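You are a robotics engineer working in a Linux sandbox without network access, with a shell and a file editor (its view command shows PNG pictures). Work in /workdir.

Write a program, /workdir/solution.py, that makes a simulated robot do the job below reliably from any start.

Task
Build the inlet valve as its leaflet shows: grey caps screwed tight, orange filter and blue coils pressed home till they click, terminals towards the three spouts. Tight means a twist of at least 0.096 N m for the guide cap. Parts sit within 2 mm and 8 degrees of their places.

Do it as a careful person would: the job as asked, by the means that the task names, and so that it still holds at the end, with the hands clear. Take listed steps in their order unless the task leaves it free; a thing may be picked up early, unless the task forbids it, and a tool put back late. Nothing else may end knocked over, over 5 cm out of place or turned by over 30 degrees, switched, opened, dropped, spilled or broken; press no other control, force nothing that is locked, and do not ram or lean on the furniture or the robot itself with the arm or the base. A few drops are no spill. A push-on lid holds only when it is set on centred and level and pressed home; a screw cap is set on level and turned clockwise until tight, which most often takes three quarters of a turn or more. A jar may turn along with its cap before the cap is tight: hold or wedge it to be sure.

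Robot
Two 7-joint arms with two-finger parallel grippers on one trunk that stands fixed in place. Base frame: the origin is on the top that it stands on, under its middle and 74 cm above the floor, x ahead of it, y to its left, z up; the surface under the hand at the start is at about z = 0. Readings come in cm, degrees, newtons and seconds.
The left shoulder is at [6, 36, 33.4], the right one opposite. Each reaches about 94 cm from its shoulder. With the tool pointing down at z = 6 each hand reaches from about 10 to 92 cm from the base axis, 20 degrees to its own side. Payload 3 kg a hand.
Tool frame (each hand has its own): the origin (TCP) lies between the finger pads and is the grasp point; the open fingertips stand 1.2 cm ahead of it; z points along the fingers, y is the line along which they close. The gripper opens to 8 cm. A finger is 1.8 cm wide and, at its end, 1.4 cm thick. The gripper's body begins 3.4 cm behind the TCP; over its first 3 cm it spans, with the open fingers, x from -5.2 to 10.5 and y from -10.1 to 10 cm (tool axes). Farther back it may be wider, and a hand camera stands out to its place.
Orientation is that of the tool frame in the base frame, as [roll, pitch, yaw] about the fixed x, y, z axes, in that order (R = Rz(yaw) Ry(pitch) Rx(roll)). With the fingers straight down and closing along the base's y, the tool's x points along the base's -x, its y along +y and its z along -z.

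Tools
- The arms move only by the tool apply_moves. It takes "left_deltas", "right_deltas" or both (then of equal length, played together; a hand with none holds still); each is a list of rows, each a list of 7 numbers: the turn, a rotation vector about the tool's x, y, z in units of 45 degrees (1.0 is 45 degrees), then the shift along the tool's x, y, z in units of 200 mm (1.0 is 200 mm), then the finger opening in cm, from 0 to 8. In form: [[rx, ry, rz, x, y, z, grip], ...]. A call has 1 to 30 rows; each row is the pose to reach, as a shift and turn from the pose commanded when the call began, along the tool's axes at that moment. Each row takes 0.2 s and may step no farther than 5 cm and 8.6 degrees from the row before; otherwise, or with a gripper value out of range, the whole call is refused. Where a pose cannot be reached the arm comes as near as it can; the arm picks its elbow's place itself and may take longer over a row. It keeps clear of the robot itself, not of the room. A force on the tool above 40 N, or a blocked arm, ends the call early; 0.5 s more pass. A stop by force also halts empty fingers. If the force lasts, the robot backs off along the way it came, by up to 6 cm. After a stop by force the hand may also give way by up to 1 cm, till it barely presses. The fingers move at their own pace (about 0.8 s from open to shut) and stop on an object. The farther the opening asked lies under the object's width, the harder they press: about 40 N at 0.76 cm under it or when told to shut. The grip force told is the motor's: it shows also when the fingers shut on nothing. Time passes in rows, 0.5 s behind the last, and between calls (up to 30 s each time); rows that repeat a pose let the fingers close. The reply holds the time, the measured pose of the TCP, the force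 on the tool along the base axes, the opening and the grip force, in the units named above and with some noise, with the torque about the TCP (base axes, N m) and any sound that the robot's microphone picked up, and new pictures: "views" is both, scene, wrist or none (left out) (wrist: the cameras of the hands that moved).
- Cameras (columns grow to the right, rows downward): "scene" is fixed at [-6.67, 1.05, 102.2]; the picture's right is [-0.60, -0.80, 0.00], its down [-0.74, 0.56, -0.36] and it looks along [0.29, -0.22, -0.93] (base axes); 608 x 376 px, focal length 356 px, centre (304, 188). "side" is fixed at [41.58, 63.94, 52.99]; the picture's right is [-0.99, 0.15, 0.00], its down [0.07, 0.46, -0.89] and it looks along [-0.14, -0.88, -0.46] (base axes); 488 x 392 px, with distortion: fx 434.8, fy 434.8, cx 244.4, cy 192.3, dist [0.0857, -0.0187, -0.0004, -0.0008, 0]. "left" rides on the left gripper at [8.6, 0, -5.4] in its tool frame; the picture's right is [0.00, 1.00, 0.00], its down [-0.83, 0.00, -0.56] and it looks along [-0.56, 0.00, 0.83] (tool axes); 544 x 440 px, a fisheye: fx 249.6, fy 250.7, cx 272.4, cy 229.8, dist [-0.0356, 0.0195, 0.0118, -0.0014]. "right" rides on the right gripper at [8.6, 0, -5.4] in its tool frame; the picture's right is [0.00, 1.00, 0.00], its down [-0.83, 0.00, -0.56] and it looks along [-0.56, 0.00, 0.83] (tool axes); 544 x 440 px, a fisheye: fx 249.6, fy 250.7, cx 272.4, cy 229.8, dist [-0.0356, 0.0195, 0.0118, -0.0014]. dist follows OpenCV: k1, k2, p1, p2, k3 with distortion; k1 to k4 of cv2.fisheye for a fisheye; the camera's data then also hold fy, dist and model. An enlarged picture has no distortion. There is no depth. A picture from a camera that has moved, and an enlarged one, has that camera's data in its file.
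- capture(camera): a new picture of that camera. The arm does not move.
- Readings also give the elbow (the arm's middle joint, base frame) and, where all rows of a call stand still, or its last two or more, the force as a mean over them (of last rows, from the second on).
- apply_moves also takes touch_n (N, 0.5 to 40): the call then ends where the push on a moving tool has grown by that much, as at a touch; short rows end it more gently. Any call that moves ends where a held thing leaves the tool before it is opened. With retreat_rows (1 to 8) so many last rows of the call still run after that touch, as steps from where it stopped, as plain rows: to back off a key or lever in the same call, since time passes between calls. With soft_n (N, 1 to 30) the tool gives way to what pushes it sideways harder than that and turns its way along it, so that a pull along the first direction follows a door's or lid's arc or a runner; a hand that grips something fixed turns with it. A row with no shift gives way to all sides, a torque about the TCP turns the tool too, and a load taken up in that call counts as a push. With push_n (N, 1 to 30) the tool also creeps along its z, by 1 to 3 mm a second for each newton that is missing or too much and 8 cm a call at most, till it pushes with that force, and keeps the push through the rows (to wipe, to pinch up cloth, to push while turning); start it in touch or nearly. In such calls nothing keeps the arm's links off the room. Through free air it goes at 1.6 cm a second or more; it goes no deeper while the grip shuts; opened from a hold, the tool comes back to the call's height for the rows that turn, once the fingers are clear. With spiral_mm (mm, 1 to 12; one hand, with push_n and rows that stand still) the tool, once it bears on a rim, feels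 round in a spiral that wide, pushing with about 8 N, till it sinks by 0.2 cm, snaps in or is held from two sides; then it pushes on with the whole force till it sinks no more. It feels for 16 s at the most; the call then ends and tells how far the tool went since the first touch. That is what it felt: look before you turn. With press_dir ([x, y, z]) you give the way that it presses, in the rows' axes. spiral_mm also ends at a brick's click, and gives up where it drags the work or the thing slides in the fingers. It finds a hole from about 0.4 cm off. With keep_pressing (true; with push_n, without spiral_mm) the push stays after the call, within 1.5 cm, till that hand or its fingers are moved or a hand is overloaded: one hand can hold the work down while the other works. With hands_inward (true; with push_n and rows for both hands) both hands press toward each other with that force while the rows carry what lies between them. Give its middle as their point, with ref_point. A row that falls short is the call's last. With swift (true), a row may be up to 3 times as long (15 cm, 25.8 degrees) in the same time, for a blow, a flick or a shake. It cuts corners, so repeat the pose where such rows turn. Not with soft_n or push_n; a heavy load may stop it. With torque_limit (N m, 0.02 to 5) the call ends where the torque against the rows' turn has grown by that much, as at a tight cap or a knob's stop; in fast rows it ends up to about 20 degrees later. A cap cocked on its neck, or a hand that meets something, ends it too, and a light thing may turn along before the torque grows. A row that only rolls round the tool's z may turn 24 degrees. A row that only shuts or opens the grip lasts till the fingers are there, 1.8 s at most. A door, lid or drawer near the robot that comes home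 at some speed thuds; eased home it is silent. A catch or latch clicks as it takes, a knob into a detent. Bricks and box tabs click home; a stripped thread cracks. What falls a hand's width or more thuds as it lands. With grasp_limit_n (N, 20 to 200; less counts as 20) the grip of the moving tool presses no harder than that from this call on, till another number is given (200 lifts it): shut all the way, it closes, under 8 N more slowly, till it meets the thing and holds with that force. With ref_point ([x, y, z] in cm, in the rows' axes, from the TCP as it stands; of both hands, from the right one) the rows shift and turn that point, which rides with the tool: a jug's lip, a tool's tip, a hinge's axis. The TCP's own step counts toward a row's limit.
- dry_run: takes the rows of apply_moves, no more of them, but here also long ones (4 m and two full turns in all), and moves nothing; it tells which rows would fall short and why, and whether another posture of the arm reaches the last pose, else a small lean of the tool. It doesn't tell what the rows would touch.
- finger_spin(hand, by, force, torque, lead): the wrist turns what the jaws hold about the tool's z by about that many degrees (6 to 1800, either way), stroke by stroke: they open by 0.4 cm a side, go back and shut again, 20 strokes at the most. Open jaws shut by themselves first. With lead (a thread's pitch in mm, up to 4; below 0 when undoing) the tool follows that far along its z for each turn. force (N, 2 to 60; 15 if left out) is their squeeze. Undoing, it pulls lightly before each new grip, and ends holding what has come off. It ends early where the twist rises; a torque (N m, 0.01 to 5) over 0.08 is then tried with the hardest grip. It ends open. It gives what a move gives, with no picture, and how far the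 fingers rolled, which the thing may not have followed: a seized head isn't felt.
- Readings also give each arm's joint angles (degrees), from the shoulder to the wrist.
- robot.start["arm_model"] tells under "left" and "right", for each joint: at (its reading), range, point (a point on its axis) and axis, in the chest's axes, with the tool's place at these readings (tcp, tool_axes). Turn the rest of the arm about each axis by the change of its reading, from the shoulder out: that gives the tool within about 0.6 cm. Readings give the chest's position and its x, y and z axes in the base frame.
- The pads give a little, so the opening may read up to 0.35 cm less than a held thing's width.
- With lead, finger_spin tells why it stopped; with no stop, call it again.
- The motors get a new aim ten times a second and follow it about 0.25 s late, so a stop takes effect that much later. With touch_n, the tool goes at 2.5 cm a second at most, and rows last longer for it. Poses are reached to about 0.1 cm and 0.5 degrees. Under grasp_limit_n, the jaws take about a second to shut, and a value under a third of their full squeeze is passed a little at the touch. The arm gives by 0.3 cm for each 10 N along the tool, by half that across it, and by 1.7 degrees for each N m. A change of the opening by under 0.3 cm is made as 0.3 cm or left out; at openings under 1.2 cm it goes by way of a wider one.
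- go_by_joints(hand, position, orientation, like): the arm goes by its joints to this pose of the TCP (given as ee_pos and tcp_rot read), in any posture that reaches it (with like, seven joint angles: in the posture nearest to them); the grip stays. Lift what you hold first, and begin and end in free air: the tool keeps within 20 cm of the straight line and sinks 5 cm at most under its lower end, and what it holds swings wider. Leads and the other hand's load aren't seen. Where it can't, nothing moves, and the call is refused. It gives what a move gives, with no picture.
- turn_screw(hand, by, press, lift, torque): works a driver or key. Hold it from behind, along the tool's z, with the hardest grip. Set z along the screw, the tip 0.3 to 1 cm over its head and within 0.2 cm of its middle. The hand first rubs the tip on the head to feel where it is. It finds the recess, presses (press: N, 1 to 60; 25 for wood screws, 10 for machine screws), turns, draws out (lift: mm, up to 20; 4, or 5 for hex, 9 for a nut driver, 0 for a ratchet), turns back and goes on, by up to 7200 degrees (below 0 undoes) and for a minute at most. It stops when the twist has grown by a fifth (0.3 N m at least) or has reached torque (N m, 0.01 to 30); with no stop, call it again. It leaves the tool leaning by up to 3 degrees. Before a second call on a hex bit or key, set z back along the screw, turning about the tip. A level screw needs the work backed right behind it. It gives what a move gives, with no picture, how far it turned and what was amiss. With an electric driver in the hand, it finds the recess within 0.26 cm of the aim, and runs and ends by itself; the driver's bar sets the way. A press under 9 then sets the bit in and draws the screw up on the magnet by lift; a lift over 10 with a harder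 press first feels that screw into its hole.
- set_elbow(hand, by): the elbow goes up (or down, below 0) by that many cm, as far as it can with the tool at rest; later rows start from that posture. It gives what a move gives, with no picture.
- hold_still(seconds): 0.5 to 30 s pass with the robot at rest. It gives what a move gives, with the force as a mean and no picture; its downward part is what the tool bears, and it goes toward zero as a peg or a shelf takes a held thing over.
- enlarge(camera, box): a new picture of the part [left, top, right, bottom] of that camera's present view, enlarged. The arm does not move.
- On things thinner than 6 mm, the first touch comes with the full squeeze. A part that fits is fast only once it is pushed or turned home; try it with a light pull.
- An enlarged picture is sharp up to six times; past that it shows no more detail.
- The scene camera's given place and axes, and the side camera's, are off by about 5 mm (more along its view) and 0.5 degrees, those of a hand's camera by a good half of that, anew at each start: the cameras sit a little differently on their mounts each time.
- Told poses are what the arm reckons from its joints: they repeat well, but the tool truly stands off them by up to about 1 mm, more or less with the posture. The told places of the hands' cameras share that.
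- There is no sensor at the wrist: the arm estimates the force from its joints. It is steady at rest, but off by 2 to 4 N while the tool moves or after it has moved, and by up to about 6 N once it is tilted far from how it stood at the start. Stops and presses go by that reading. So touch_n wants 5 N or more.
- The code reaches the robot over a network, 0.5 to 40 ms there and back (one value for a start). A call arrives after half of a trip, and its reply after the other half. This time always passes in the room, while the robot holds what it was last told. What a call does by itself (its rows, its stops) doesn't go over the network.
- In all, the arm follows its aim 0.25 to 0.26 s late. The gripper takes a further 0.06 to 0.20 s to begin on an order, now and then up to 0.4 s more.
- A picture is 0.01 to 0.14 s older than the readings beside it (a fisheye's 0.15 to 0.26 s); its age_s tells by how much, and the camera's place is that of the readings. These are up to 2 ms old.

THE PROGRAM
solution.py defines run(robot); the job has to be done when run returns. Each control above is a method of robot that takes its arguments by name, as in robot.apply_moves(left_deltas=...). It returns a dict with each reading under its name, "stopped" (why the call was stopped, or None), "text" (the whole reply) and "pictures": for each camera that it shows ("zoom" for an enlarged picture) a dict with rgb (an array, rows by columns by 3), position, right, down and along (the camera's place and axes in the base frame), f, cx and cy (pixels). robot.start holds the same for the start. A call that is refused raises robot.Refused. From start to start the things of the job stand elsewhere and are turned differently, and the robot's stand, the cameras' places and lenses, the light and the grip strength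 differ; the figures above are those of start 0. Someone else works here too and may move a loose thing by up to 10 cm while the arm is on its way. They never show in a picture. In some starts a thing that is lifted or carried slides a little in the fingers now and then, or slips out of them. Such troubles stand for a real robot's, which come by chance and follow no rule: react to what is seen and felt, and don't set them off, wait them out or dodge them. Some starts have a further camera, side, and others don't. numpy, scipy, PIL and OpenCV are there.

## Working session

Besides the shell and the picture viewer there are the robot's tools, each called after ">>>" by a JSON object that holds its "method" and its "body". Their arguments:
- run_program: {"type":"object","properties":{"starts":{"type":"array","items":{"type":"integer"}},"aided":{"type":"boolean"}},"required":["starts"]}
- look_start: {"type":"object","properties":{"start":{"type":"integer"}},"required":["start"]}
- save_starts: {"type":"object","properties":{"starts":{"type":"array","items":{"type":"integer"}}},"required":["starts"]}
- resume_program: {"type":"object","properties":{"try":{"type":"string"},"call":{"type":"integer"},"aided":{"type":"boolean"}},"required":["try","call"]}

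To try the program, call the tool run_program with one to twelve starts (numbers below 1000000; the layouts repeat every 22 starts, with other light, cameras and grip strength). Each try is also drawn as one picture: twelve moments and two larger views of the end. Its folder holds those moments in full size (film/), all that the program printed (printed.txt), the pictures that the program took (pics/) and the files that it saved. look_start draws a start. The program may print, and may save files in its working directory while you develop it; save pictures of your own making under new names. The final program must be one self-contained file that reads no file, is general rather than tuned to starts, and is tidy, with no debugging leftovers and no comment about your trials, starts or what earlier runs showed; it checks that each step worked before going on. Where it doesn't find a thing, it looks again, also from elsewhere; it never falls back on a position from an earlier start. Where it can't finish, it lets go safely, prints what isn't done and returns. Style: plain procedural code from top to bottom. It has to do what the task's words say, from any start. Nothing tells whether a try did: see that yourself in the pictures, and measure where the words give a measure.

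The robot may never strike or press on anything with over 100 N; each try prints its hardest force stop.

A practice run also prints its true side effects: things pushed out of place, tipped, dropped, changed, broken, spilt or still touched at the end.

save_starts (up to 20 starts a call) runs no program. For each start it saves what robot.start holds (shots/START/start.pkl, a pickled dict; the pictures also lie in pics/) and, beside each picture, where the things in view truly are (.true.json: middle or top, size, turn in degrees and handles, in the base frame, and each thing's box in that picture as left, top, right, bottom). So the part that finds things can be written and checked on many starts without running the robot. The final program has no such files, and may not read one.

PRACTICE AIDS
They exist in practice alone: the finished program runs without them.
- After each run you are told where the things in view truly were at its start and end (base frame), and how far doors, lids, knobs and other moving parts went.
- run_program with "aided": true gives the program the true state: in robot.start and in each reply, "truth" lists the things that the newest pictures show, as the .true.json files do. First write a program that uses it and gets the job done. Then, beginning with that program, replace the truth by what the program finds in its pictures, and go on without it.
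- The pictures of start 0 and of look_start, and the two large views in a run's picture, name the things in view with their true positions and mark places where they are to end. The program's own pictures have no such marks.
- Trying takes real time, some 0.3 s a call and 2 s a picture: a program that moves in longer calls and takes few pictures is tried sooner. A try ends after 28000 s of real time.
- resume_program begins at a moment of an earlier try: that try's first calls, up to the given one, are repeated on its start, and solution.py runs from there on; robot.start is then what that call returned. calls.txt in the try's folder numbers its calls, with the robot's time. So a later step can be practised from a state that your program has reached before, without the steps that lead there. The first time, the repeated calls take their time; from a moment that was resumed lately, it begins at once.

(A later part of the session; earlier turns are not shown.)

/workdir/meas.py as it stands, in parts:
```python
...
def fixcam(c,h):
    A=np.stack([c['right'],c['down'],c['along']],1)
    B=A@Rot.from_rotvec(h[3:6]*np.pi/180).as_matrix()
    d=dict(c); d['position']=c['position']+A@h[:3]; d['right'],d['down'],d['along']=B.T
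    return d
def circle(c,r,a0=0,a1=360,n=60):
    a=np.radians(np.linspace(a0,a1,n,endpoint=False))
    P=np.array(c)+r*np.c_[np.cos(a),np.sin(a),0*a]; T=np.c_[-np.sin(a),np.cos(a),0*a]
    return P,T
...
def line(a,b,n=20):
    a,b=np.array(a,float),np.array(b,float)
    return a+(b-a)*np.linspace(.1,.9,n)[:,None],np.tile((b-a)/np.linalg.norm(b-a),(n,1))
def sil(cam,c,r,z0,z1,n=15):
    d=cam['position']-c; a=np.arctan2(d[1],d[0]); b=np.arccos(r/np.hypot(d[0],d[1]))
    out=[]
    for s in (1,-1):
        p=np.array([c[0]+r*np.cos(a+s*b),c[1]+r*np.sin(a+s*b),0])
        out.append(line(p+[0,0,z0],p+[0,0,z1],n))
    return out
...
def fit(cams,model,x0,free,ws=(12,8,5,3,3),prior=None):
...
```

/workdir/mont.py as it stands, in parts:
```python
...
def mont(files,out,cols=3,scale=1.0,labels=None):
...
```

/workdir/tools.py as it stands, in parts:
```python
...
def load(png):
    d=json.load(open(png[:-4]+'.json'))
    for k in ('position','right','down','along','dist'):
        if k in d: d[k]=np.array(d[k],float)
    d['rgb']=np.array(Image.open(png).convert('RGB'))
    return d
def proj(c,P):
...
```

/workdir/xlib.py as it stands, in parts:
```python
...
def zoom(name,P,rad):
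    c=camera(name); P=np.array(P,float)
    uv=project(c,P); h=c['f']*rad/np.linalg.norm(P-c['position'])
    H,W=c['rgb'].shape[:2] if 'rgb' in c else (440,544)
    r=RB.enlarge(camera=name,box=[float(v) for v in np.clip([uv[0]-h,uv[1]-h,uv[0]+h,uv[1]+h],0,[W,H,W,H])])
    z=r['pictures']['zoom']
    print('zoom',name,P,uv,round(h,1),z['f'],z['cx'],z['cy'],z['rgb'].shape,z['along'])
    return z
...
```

View /workdir/v/a.png

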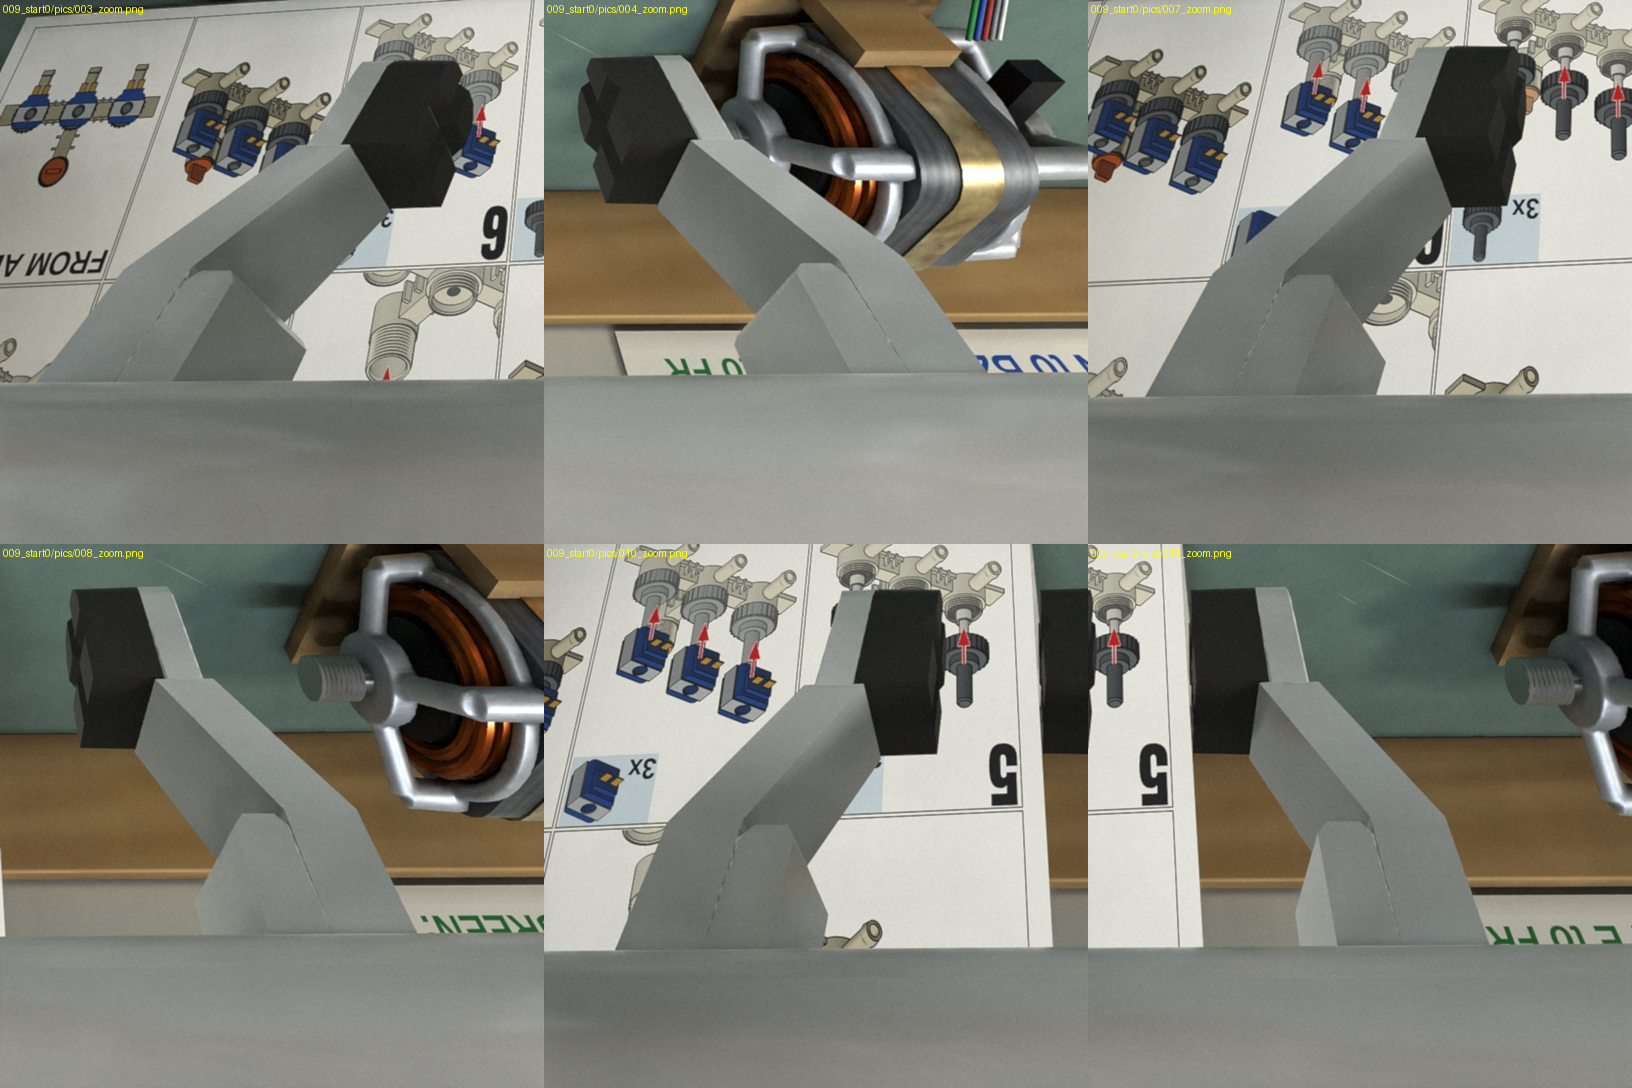

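View /workdir/v/b.png

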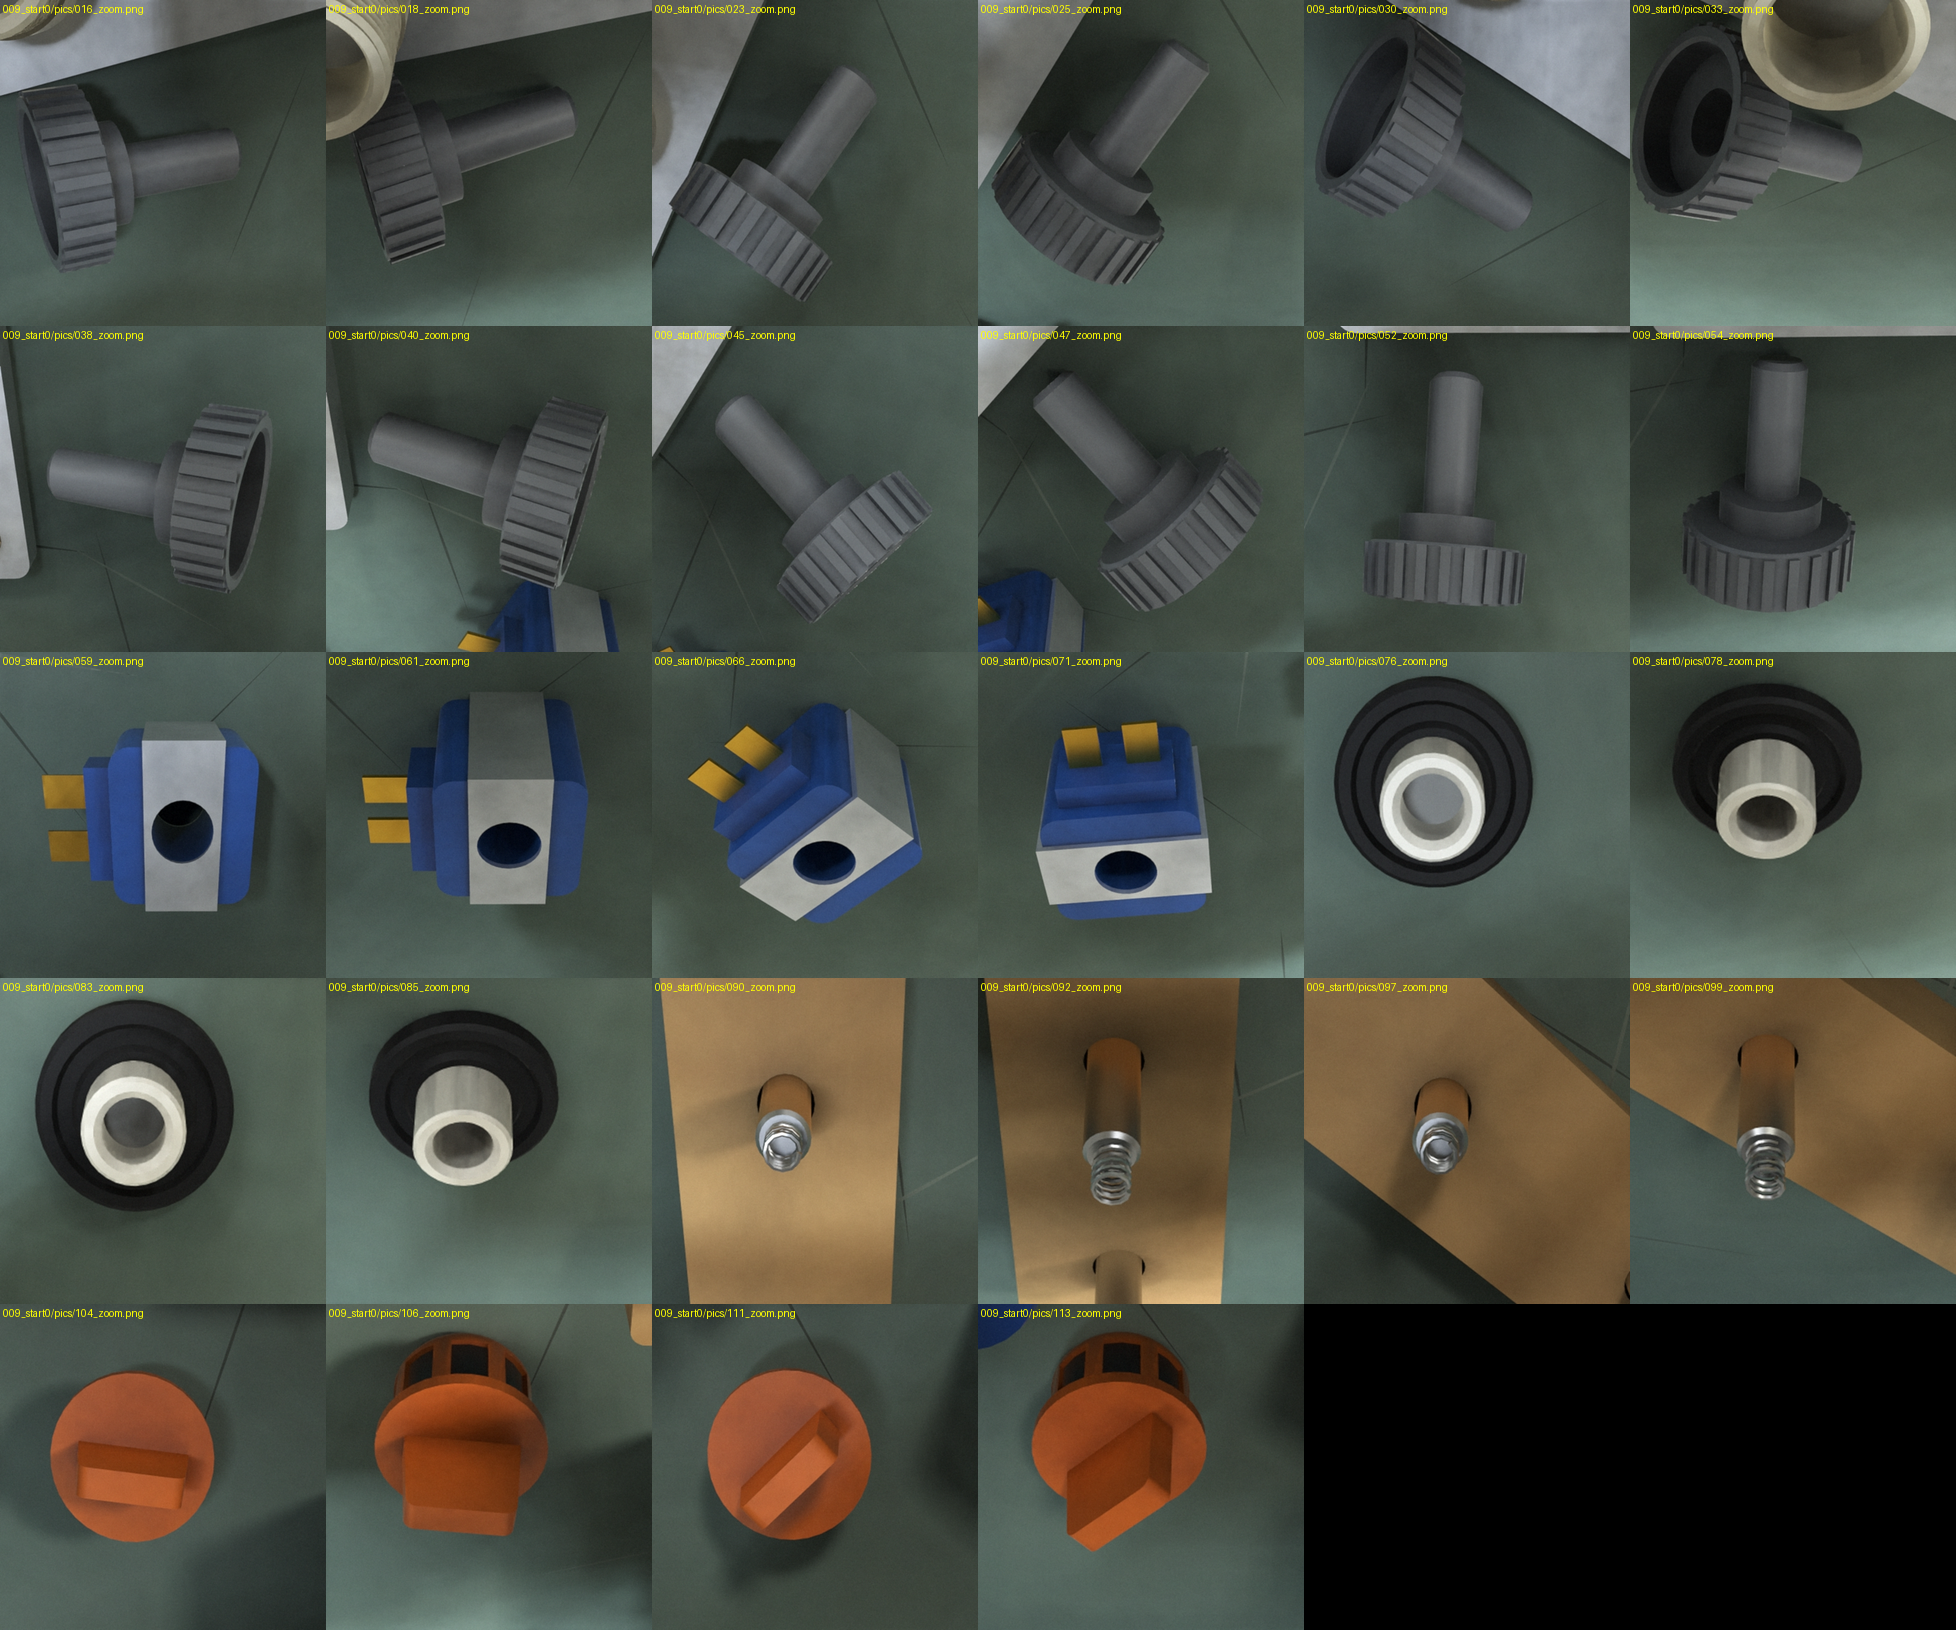

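```bash
cd /workdir; cat > m2.py <<'E'
from meas import *
F=sorted(glob.glob('runs/009_start0/pics/*zoom.png'))
cams=[load(f) for f in F[:6]]
CA=np.array([[0,1,0],[-.8263,0,-.5632],[-.5632,0,.8263]]).T
def totool(c):
    d=dict(c); d['position']=np.array([8.6,0,-5.4]); d['right'],d['down'],d['along']=CA.T; return d
cams=[totool(c) for c in cams]
px=np.array([
[(387,62),(343,143),(353,144),(390,209),(443,206),(459,62),(357,62),(301,145),(124,268)],
[(109,56),(152,139),(144,140),(115,204),(62,201),(46,57),(138,56),(197,139),(364,260)],
[(363,47),(329,138),(337,138),(364,206),(420,205),(425,48),(332,47),(280,139),(125,272)],
[(137,43),(163,135),(155,135),(136,205),(80,203),(72,45),(167,43),(213,135),(357,266)],
[(328,46),(311,139),(320,139),(337,211),(393,210),(395,46),(296,46),(260,140),(123,279)],
[(168,44),(180,138),(172,138),(163,210),(106,209),(102,46),(199,44),(228,138),(359,273)]],float)
G=[8,8,4,4,1.5,1.5];S=[-1,1]*3
h0=np.array([0.335,-0.026,0.741,-0.203,0.112,0.41])
tz=CA.T@[0,0,1]
h0[:3]-=tz*(h0[:3]@tz)
print(h0, CA@h0[:3])
for j in range(9):
    def res(v): return np.concatenate([proj(fixcam(cams[i],h0),[v[0],S[i]*(G[i]/2+v[1]),v[2]])-px[i,j] for i in range(6)])
    s=least_squares(res,[1,1,0]);print('ABCDEFGHI'[j],s.x,s.fun.round(0))
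E
python3 m2.py
```

```text
[ 0.335  0.327  0.223 -0.203  0.112  0.41 ] [-0.396  0.335  0.   ]
A [0.831 0.947 0.965] [ 4. -1.  3.  0. -2. -0.  1.  1.  2.  0. -0.  0.]
B [ 0.829  0.923 -0.555] [ 1.  1.  1. -0.  1. -0.  1. -1.  1.  1.  0. -1.]
C [ 0.771  0.831 -0.521] [-0.  1.  1. -1.  2. -0.  0. -1.  0.  1.  1. -0.]
D [-0.874  0.813 -0.574] [-1. -1. -1. -1. -0.  1.  0. -1. -1.  1. -1. -0.]
E [-0.961  0.016 -0.501] [-0.  0. -1.  1.  0.  0.  1. -0.  0. -1.  0. -1.]
F [0.478 0.029 1.248] [-1. -1.  1.  1.  3. -1.  1.  0.  1.  1.  2. -0.]
G [0.893 1.387 0.911] [ 4. -1.  3.  0. -2. -0.  2.  0.  3.  0. -1.  0.]
H [ 0.798  1.571 -0.544] [-1.  0.  0.  0.  2. -0. -1. -1.  2.  1.  3. -0.]
I [ 1.022  2.517 -2.261] [-0.  1. -1. -1.  0.  1.  1. -0.  0. -0. -0.  0.]
```

```bash
cd /workdir; cat >> meas.py <<'E'
H0=dict(zip(('hx','hy','hz','rx','ry','rz'),[0.335,0.327,0.223,-0.203,0.112,0.41]))
def part_edges(cam,R,p,rings=(),boxes=(),circles=(),sils=(),segs=(),cache=None):
    eye=R.T@(cam['position']-p); c={'position':eye}
    E=[circle([0,0,z],r,n=48) for r,z in circles]+[line(a,b,8) for a,b in segs]
    for r,z0,z1 in sils:
        E+=sil(c,np.zeros(3),min(r,np.hypot(*eye[:2])-1e-3),z0,z1,10)
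    P=np.vstack([e[0] for e in E]);T=np.vstack([e[1] for e in E])
    if cache is None or 'v' not in cache:
        d=eye-P; d/=np.linalg.norm(d,axis=1)[:,None]
        Q=P[:,None]+d[:,None]*np.arange(.04,5,.04)[None,:,None]
        r=np.hypot(Q[...,0],Q[...,1]); hit=np.zeros(r.shape,bool); e=.012
        for ri,ro,z0,z1 in rings: hit|=(r>=ri+e*(ri>0))&(r<ro-e)&(Q[...,2]>z0+e)&(Q[...,2]<z1-e)
        for b in boxes:
            b=np.array(b).reshape(3,2); hit|=((Q>b[:,0]+e)&(Q<b[:,1]-e)).all(-1)
        v=~hit.any(1)
        if cache is not None: cache['v']=v
    else: v=cache['v']
    return [(P[v]@R.T+p,T[v]@R.T)]
def fitpart(cams,model,x0,free,ws=(14,10,6,4,3),**kw):
    x=dict(H0);x.update(x0)
    for w in ws:
        C={}
        import io,contextlib
        with contextlib.redirect_stdout(io.StringIO() if w!=ws[-1] else __import__('sys').stdout):
            x,ims=fit(cams,lambda x,c,i:part_edges(c,cache=C.setdefault(i,{}),**model(x,i)),x,free,ws=(w,),**kw)
    return x,ims
def Rz(a): return Rot.from_euler('z',a,degrees=True).as_matrix()
E
cat > m3.py <<'E'
from meas import *
from types import SimpleNamespace as N
F=sorted(glob.glob('runs/009_start0/pics/*zoom.png'))[6:]
cams=[load(f) for f in F]
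out=[]
def dia(x,i):
    x=N(**x)
    return dict(R=np.eye(3),p=np.array([x.x,x.y,x.z]),rings=[(0,x.R,0,x.h),(x.ri,x.r,0,x.H),(0,x.r,0,.4)],circles=[(x.R,0),(x.R,x.h),(x.r,x.h0),(x.r,x.H),(x.ri,x.Hi),(x.rc,x.H+.0)],sils=[(x.r,x.h,x.H)])
x,ims=fitpart(cams[16:20],dia,dict(x=21.3,y=-3,z=0,R=1.2,h=.3,h0=.3,r=.6,H=1.3,ri=.37,Hi=1.2,rc=.47),['x','y','z'],ws=(25,15,8))
x,ims=fitpart(cams[16:20],dia,x,['x','y','z','R','h','h0','r','H','ri','Hi','rc']);out+=ims[:2]
def pl(x,i):
    x=N(**x)
    return dict(R=np.eye(3),p=np.array([x.x,x.y,0]),rings=[(0,x.r,0,x.H),(0,x.rs,0,x.T)],circles=[(x.r,x.H),(x.rs,x.T),(x.rh,x.hb)],sils=[(x.r,x.hb,x.H)])
x,ims=fitpart(cams[20:24],pl,dict(x=24.5,y=4,r=.34,H=2.8,rs=.24,T=3.5,rh=.39,hb=1.2),['x','y'],ws=(25,15,8))
x,ims=fitpart(cams[20:24],pl,x,['x','y','r','H','rs','T','rh','hb'],ws=(12,8,5,3));out+=ims[1::2]
def fi(x,i):
    x=N(**x);a,b=x.a,x.b
    segs=[((-a+.15,s*b,x.H),(a-.15,s*b,x.H)) for s in(1,-1)]+[((s*a,t*b,x.h1),(s*a,t*b,x.H-.15)) for s in(1,-1) for t in (1,-1)]
    return dict(R=Rz(x.yaw),p=np.array([x.x,x.y,x.z]),rings=[(0,x.r,0,x.h0),(0,x.R,x.h0,x.h1)],boxes=[(-a,a,-b,b,x.h1,x.H)],circles=[(x.R,x.h0),(x.R,x.h1),(x.r,0.05)],sils=[(x.r,0.1,x.h0)],segs=segs)
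cs=cams[24:28]
x,ims=fitpart(cs,fi,dict(x=31.6,y=13,z=0,yaw=-97,r=1.0,R=1.2,h0=1.4,h1=1.6,H=2.8,a=.75,b=.22),['x','y','z'],ws=(25,15,8))
x,ims=fitpart(cs,fi,x,['x','y','z','yaw','r','R','h0','h1','H','a','b'],ws=(20,14,8,5,3));out+=ims[1::2]
def co(x,i):
    x=N(**x);a,b,H=x.a,x.b,x.H
    segs=[((-a,s*b,H),(a,s*b,H)) for s in(1,-1)]+[((s*a,-b,z),(s*a,b,z)) for s in(1,-1) for z in (0,H)]+[((s*a,t*b,0),(s*a,t*b,H)) for s in(1,-1) for t in (1,-1)]
    segs+=[((s*u,x.t0,x.tz),(s*u,x.t1,x.tz)) for s in(1,-1) for u in (x.u0,x.u1)]+[((s*x.u0,x.t1,x.tz),(s*x.u1,x.t1,x.tz)) for s in(1,-1)]
    segs+=[((-1,s*x.w,x.h),(1,s*x.w,x.h)) for s in (1,-1)]+[((-x.e,x.t0,x.ez),(x.e,x.t0,x.ez))]+[((s*x.e,x.w,x.ez),(s*x.e,x.t0,x.ez)) for s in (1,-1)]
    return dict(R=Rz(x.yaw),p=np.array([x.x,x.y,x.z]),boxes=[(-a,a,-b,b,0,H),(-1.4,1.4,-x.w,x.w,.1,x.h),(-x.e,x.e,0,x.t0,.7,x.ez)],circles=[(x.r,H)],segs=segs)
cs=cams[12:16]
x,ims=fitpart(cs,co,dict(x=38.2+.3,y=-33.8-.1,z=0,yaw=-114+180,a=1.6,b=.75,H=2.8,r=.56,w=1.35,h=2.7,t0=1.85,t1=2.75,tz=1.5,u0=.2,u1=.85,e=1.1,ez=2.1),['x','y','z','yaw'],ws=(30,25,15,8))
x,ims=fitpart(cs,co,x,['x','y','z','yaw','a','b','H','r','w','h','t0','t1','tz','u0','u1','e','ez'],ws=(20,14,8,5,3));out+=ims[::2]
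def ca(x,i):
    x=N(**x)
    return dict(R=Rz(x.yaw)@Rot.from_euler('y',x.t,degrees=True).as_matrix(),p=np.array([x.x,x.y,x.z]),rings=[(x.Ri,x.R,0,x.h),(0,x.R,x.h-.2,x.h),(0,x.r2,x.h,x.h2),(0,x.r,x.h,x.H)],circles=[(x.R,0),(x.Ri,0),(x.R,x.h),(x.r2,x.h2),(x.r,x.Hc),(x.r-.1,x.H)],sils=[(x.R,0,x.h),(x.r2,x.h,x.h2),(x.r,x.h2,x.H-.1)])
cs=cams[6:12]
x,ims=fitpart(cs,ca,dict(x=36.9+1.9,y=-27.1-.1,z=2.1,yaw=175,t=111,R=1.82,Ri=1.55,h=1.1,r2=1.05,h2=1.7,r=.55,H=4.7,Hc=4.6),['x','y','z','yaw'],ws=(40,30,25,15,8))
x,ims=fitpart(cs,ca,x,['x','y','z','yaw','t','R','Ri','h','r2','h2','r','H','Hc'],ws=(20,14,8,5,3));out+=[ims[0],ims[1],ims[3],ims[5]]
mont(out,'v/a.png',4,.85)
E
python3 m3.py
```

```text
med 2.87 743 {'x': 21.442, 'y': -3.012, 'z': -0.014}
med 0.85 859 {'x': 21.421, 'y': -2.998, 'z': 0.293, 'R': 1.192, 'h': -0.0, 'h0': 0.346, 'r': 0.602, 'H': 1.192, 'ri': 0.364, 'Hi': 1.148, 'rc': 0.366}
med 2.86 431 {'x': 24.634, 'y': 3.983}
med 0.64 418 {'x': 24.612, 'y': 3.989, 'r': 0.351, 'H': 3.048, 'rs': 0.233, 'T': 3.54, 'rh': 0.398, 'hb': 1.375}
med 2.31 467 {'x': 31.766, 'y': 12.955, 'z': 0.097}
med 0.39 539 {'x': 31.746, 'y': 12.963, 'z': 0.193, 'yaw': -97.416, 'r': 0.928, 'R': 1.181, 'h0': 1.501, 'h1': 1.501, 'H': 2.796, 'a': 0.744, 'b': 0.204}
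med 2.55 618 {'x': 38.904, 'y': -34.035, 'z': 0.309, 'yaw': 67.764}
med 0.39 761 {'x': 38.921, 'y': -34.082, 'z': 0.273, 'yaw': 65.705, 'a': 1.622, 'b': 0.755, 'H': 2.773, 'r': 0.597, 'w': 1.406, 'h': 2.666, 't0': 1.906, 't1': 2.807, 'tz': 1.813, 'u0': 0.229, 'u1': 0.869, 'e': 1.102, 'ez': 2.368}
med 3.61 1200 {'x': 39.174, 'y': -27.321, 'z': 2.388, 'yaw': 175.119}
med 0.67 977 {'x': 39.199, 'y': -27.299, 'z': 2.362, 'yaw': 174.937, 't': 110.459, 'R': 1.729, 'Ri': 1.487, 'h': 1.185, 'r2': 1.102, 'h2': 1.784, 'r': 0.585, 'H': 4.698, 'Hc': 4.533}
```

View /workdir/v/a.png

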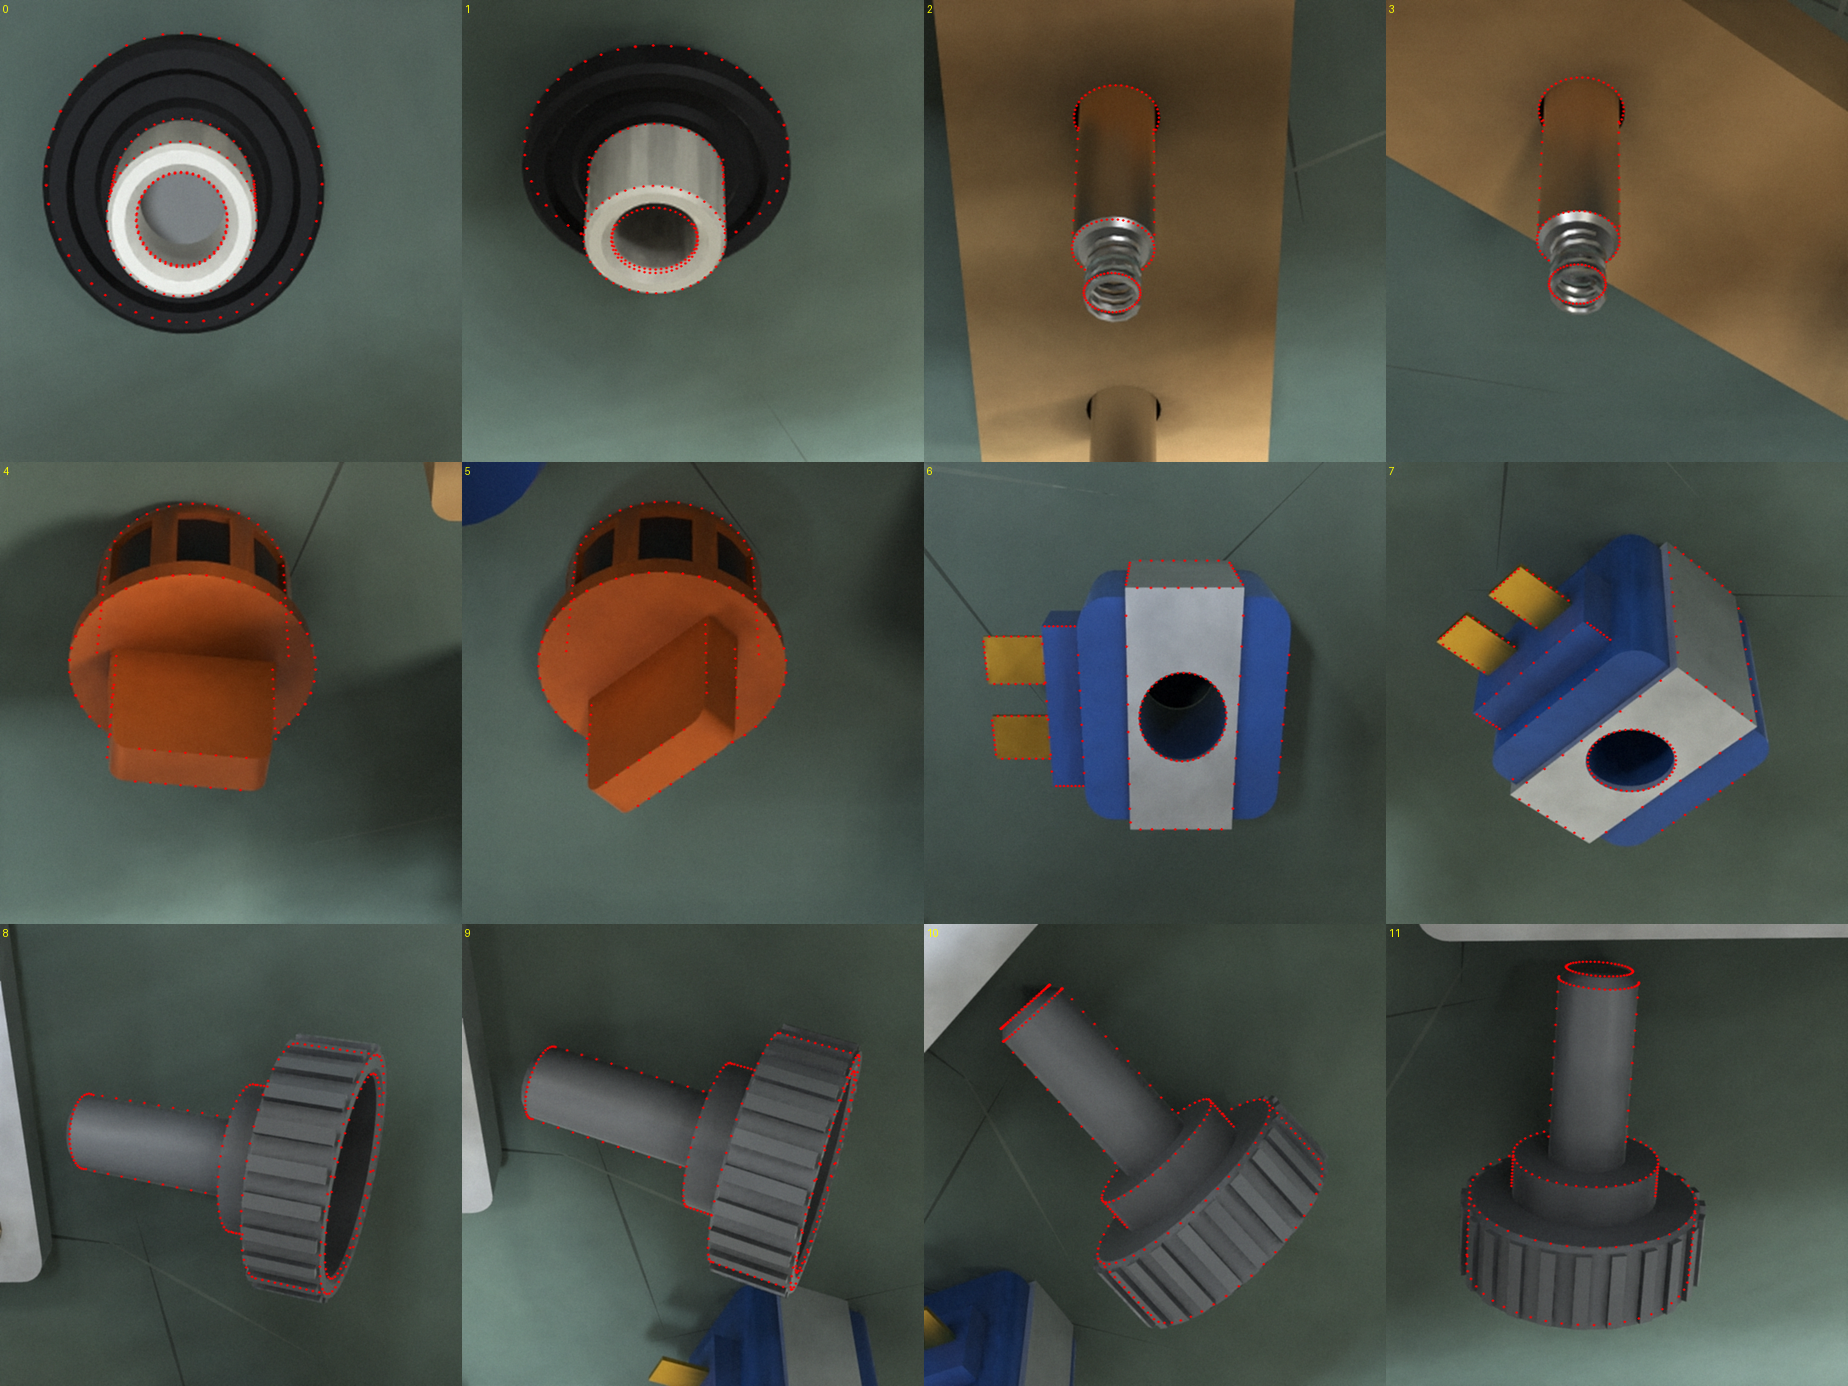

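```bash
cd /workdir; cat > m4.py <<'E'
from meas import *
from types import SimpleNamespace as N
F=sorted(glob.glob('runs/008_start0/pics/*zoom.png'))[4:]
cams=[load(f) for f in F]
out=[]
def seat(x,i):
    x=N(**x)
    return dict(R=np.eye(3),p=np.array([x.x,x.y,0]),rings=[(x.ri,x.ro,0,x.zt),(0,x.rb,0,x.zb)],circles=[(x.rd,x.zd),(x.ri,x.zi),(x.ro,x.zt),(x.ri,x.zd),(x.rb,x.zb)])
cs=[cams[k] for k in (1,5,9,13,17,21,25,29)]
x,ims=fitpart(cs,seat,dict(x=26.093,y=-18.528,rd=.4,zd=3.32,ri=1.25,zi=3.8,ro=1.45,zt=3.8,rb=1.7,zb=3.2),['zd','zi','zt','zb','x','y'],ws=(14,10))
x,ims=fitpart(cs,seat,x,['x','y','rd','zd','ri','zi','ro','zt','rb','zb'],ws=(10,8,5,3));out+=ims[:4]
def inl(x,i):
    x=N(**x)
    return dict(R=np.eye(3),p=np.array([x.x,x.y,0]),rings=[(x.ri,x.ro,0,x.zt)],circles=[(x.ri,x.zi),(x.ro,x.zt)])
cs=[cams[k+2] for k in (1,5,9,13,17,21,25,29)]
x,ims=fitpart(cs,inl,dict(x=31.6,y=-18.528,ri=1.0,zi=5.2,ro=1.3,zt=5.2),['zi','zt','x','y'],ws=(40,30,20,14,10))
x,ims=fitpart(cs,inl,x,['x','y','ri','zi','ro','zt'],ws=(10,8,5,3));out+=ims[:4]
mont(out,'v/a.png',4,.7)
E
python3 m4.py
```

```text
med 1.49 1672 {'zd': 3.303, 'zi': 3.705, 'zt': 3.732, 'zb': 3.106, 'x': 26.094, 'y': -18.538}
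med 0.72 1554 {'x': 26.095, 'y': -18.531, 'rd': 0.397, 'zd': 3.32, 'ri': 1.223, 'zi': 3.732, 'ro': 1.45, 'zt': 3.729, 'rb': 1.699, 'zb': 3.117}
med 1.38 679 {'zi': 4.536, 'zt': 4.585, 'x': 31.689, 'y': -18.524}
med 0.62 577 {'x': 31.692, 'y': -18.532, 'ri': 1.011, 'zi': 4.519, 'ro': 1.266, 'zt': 4.612}
```

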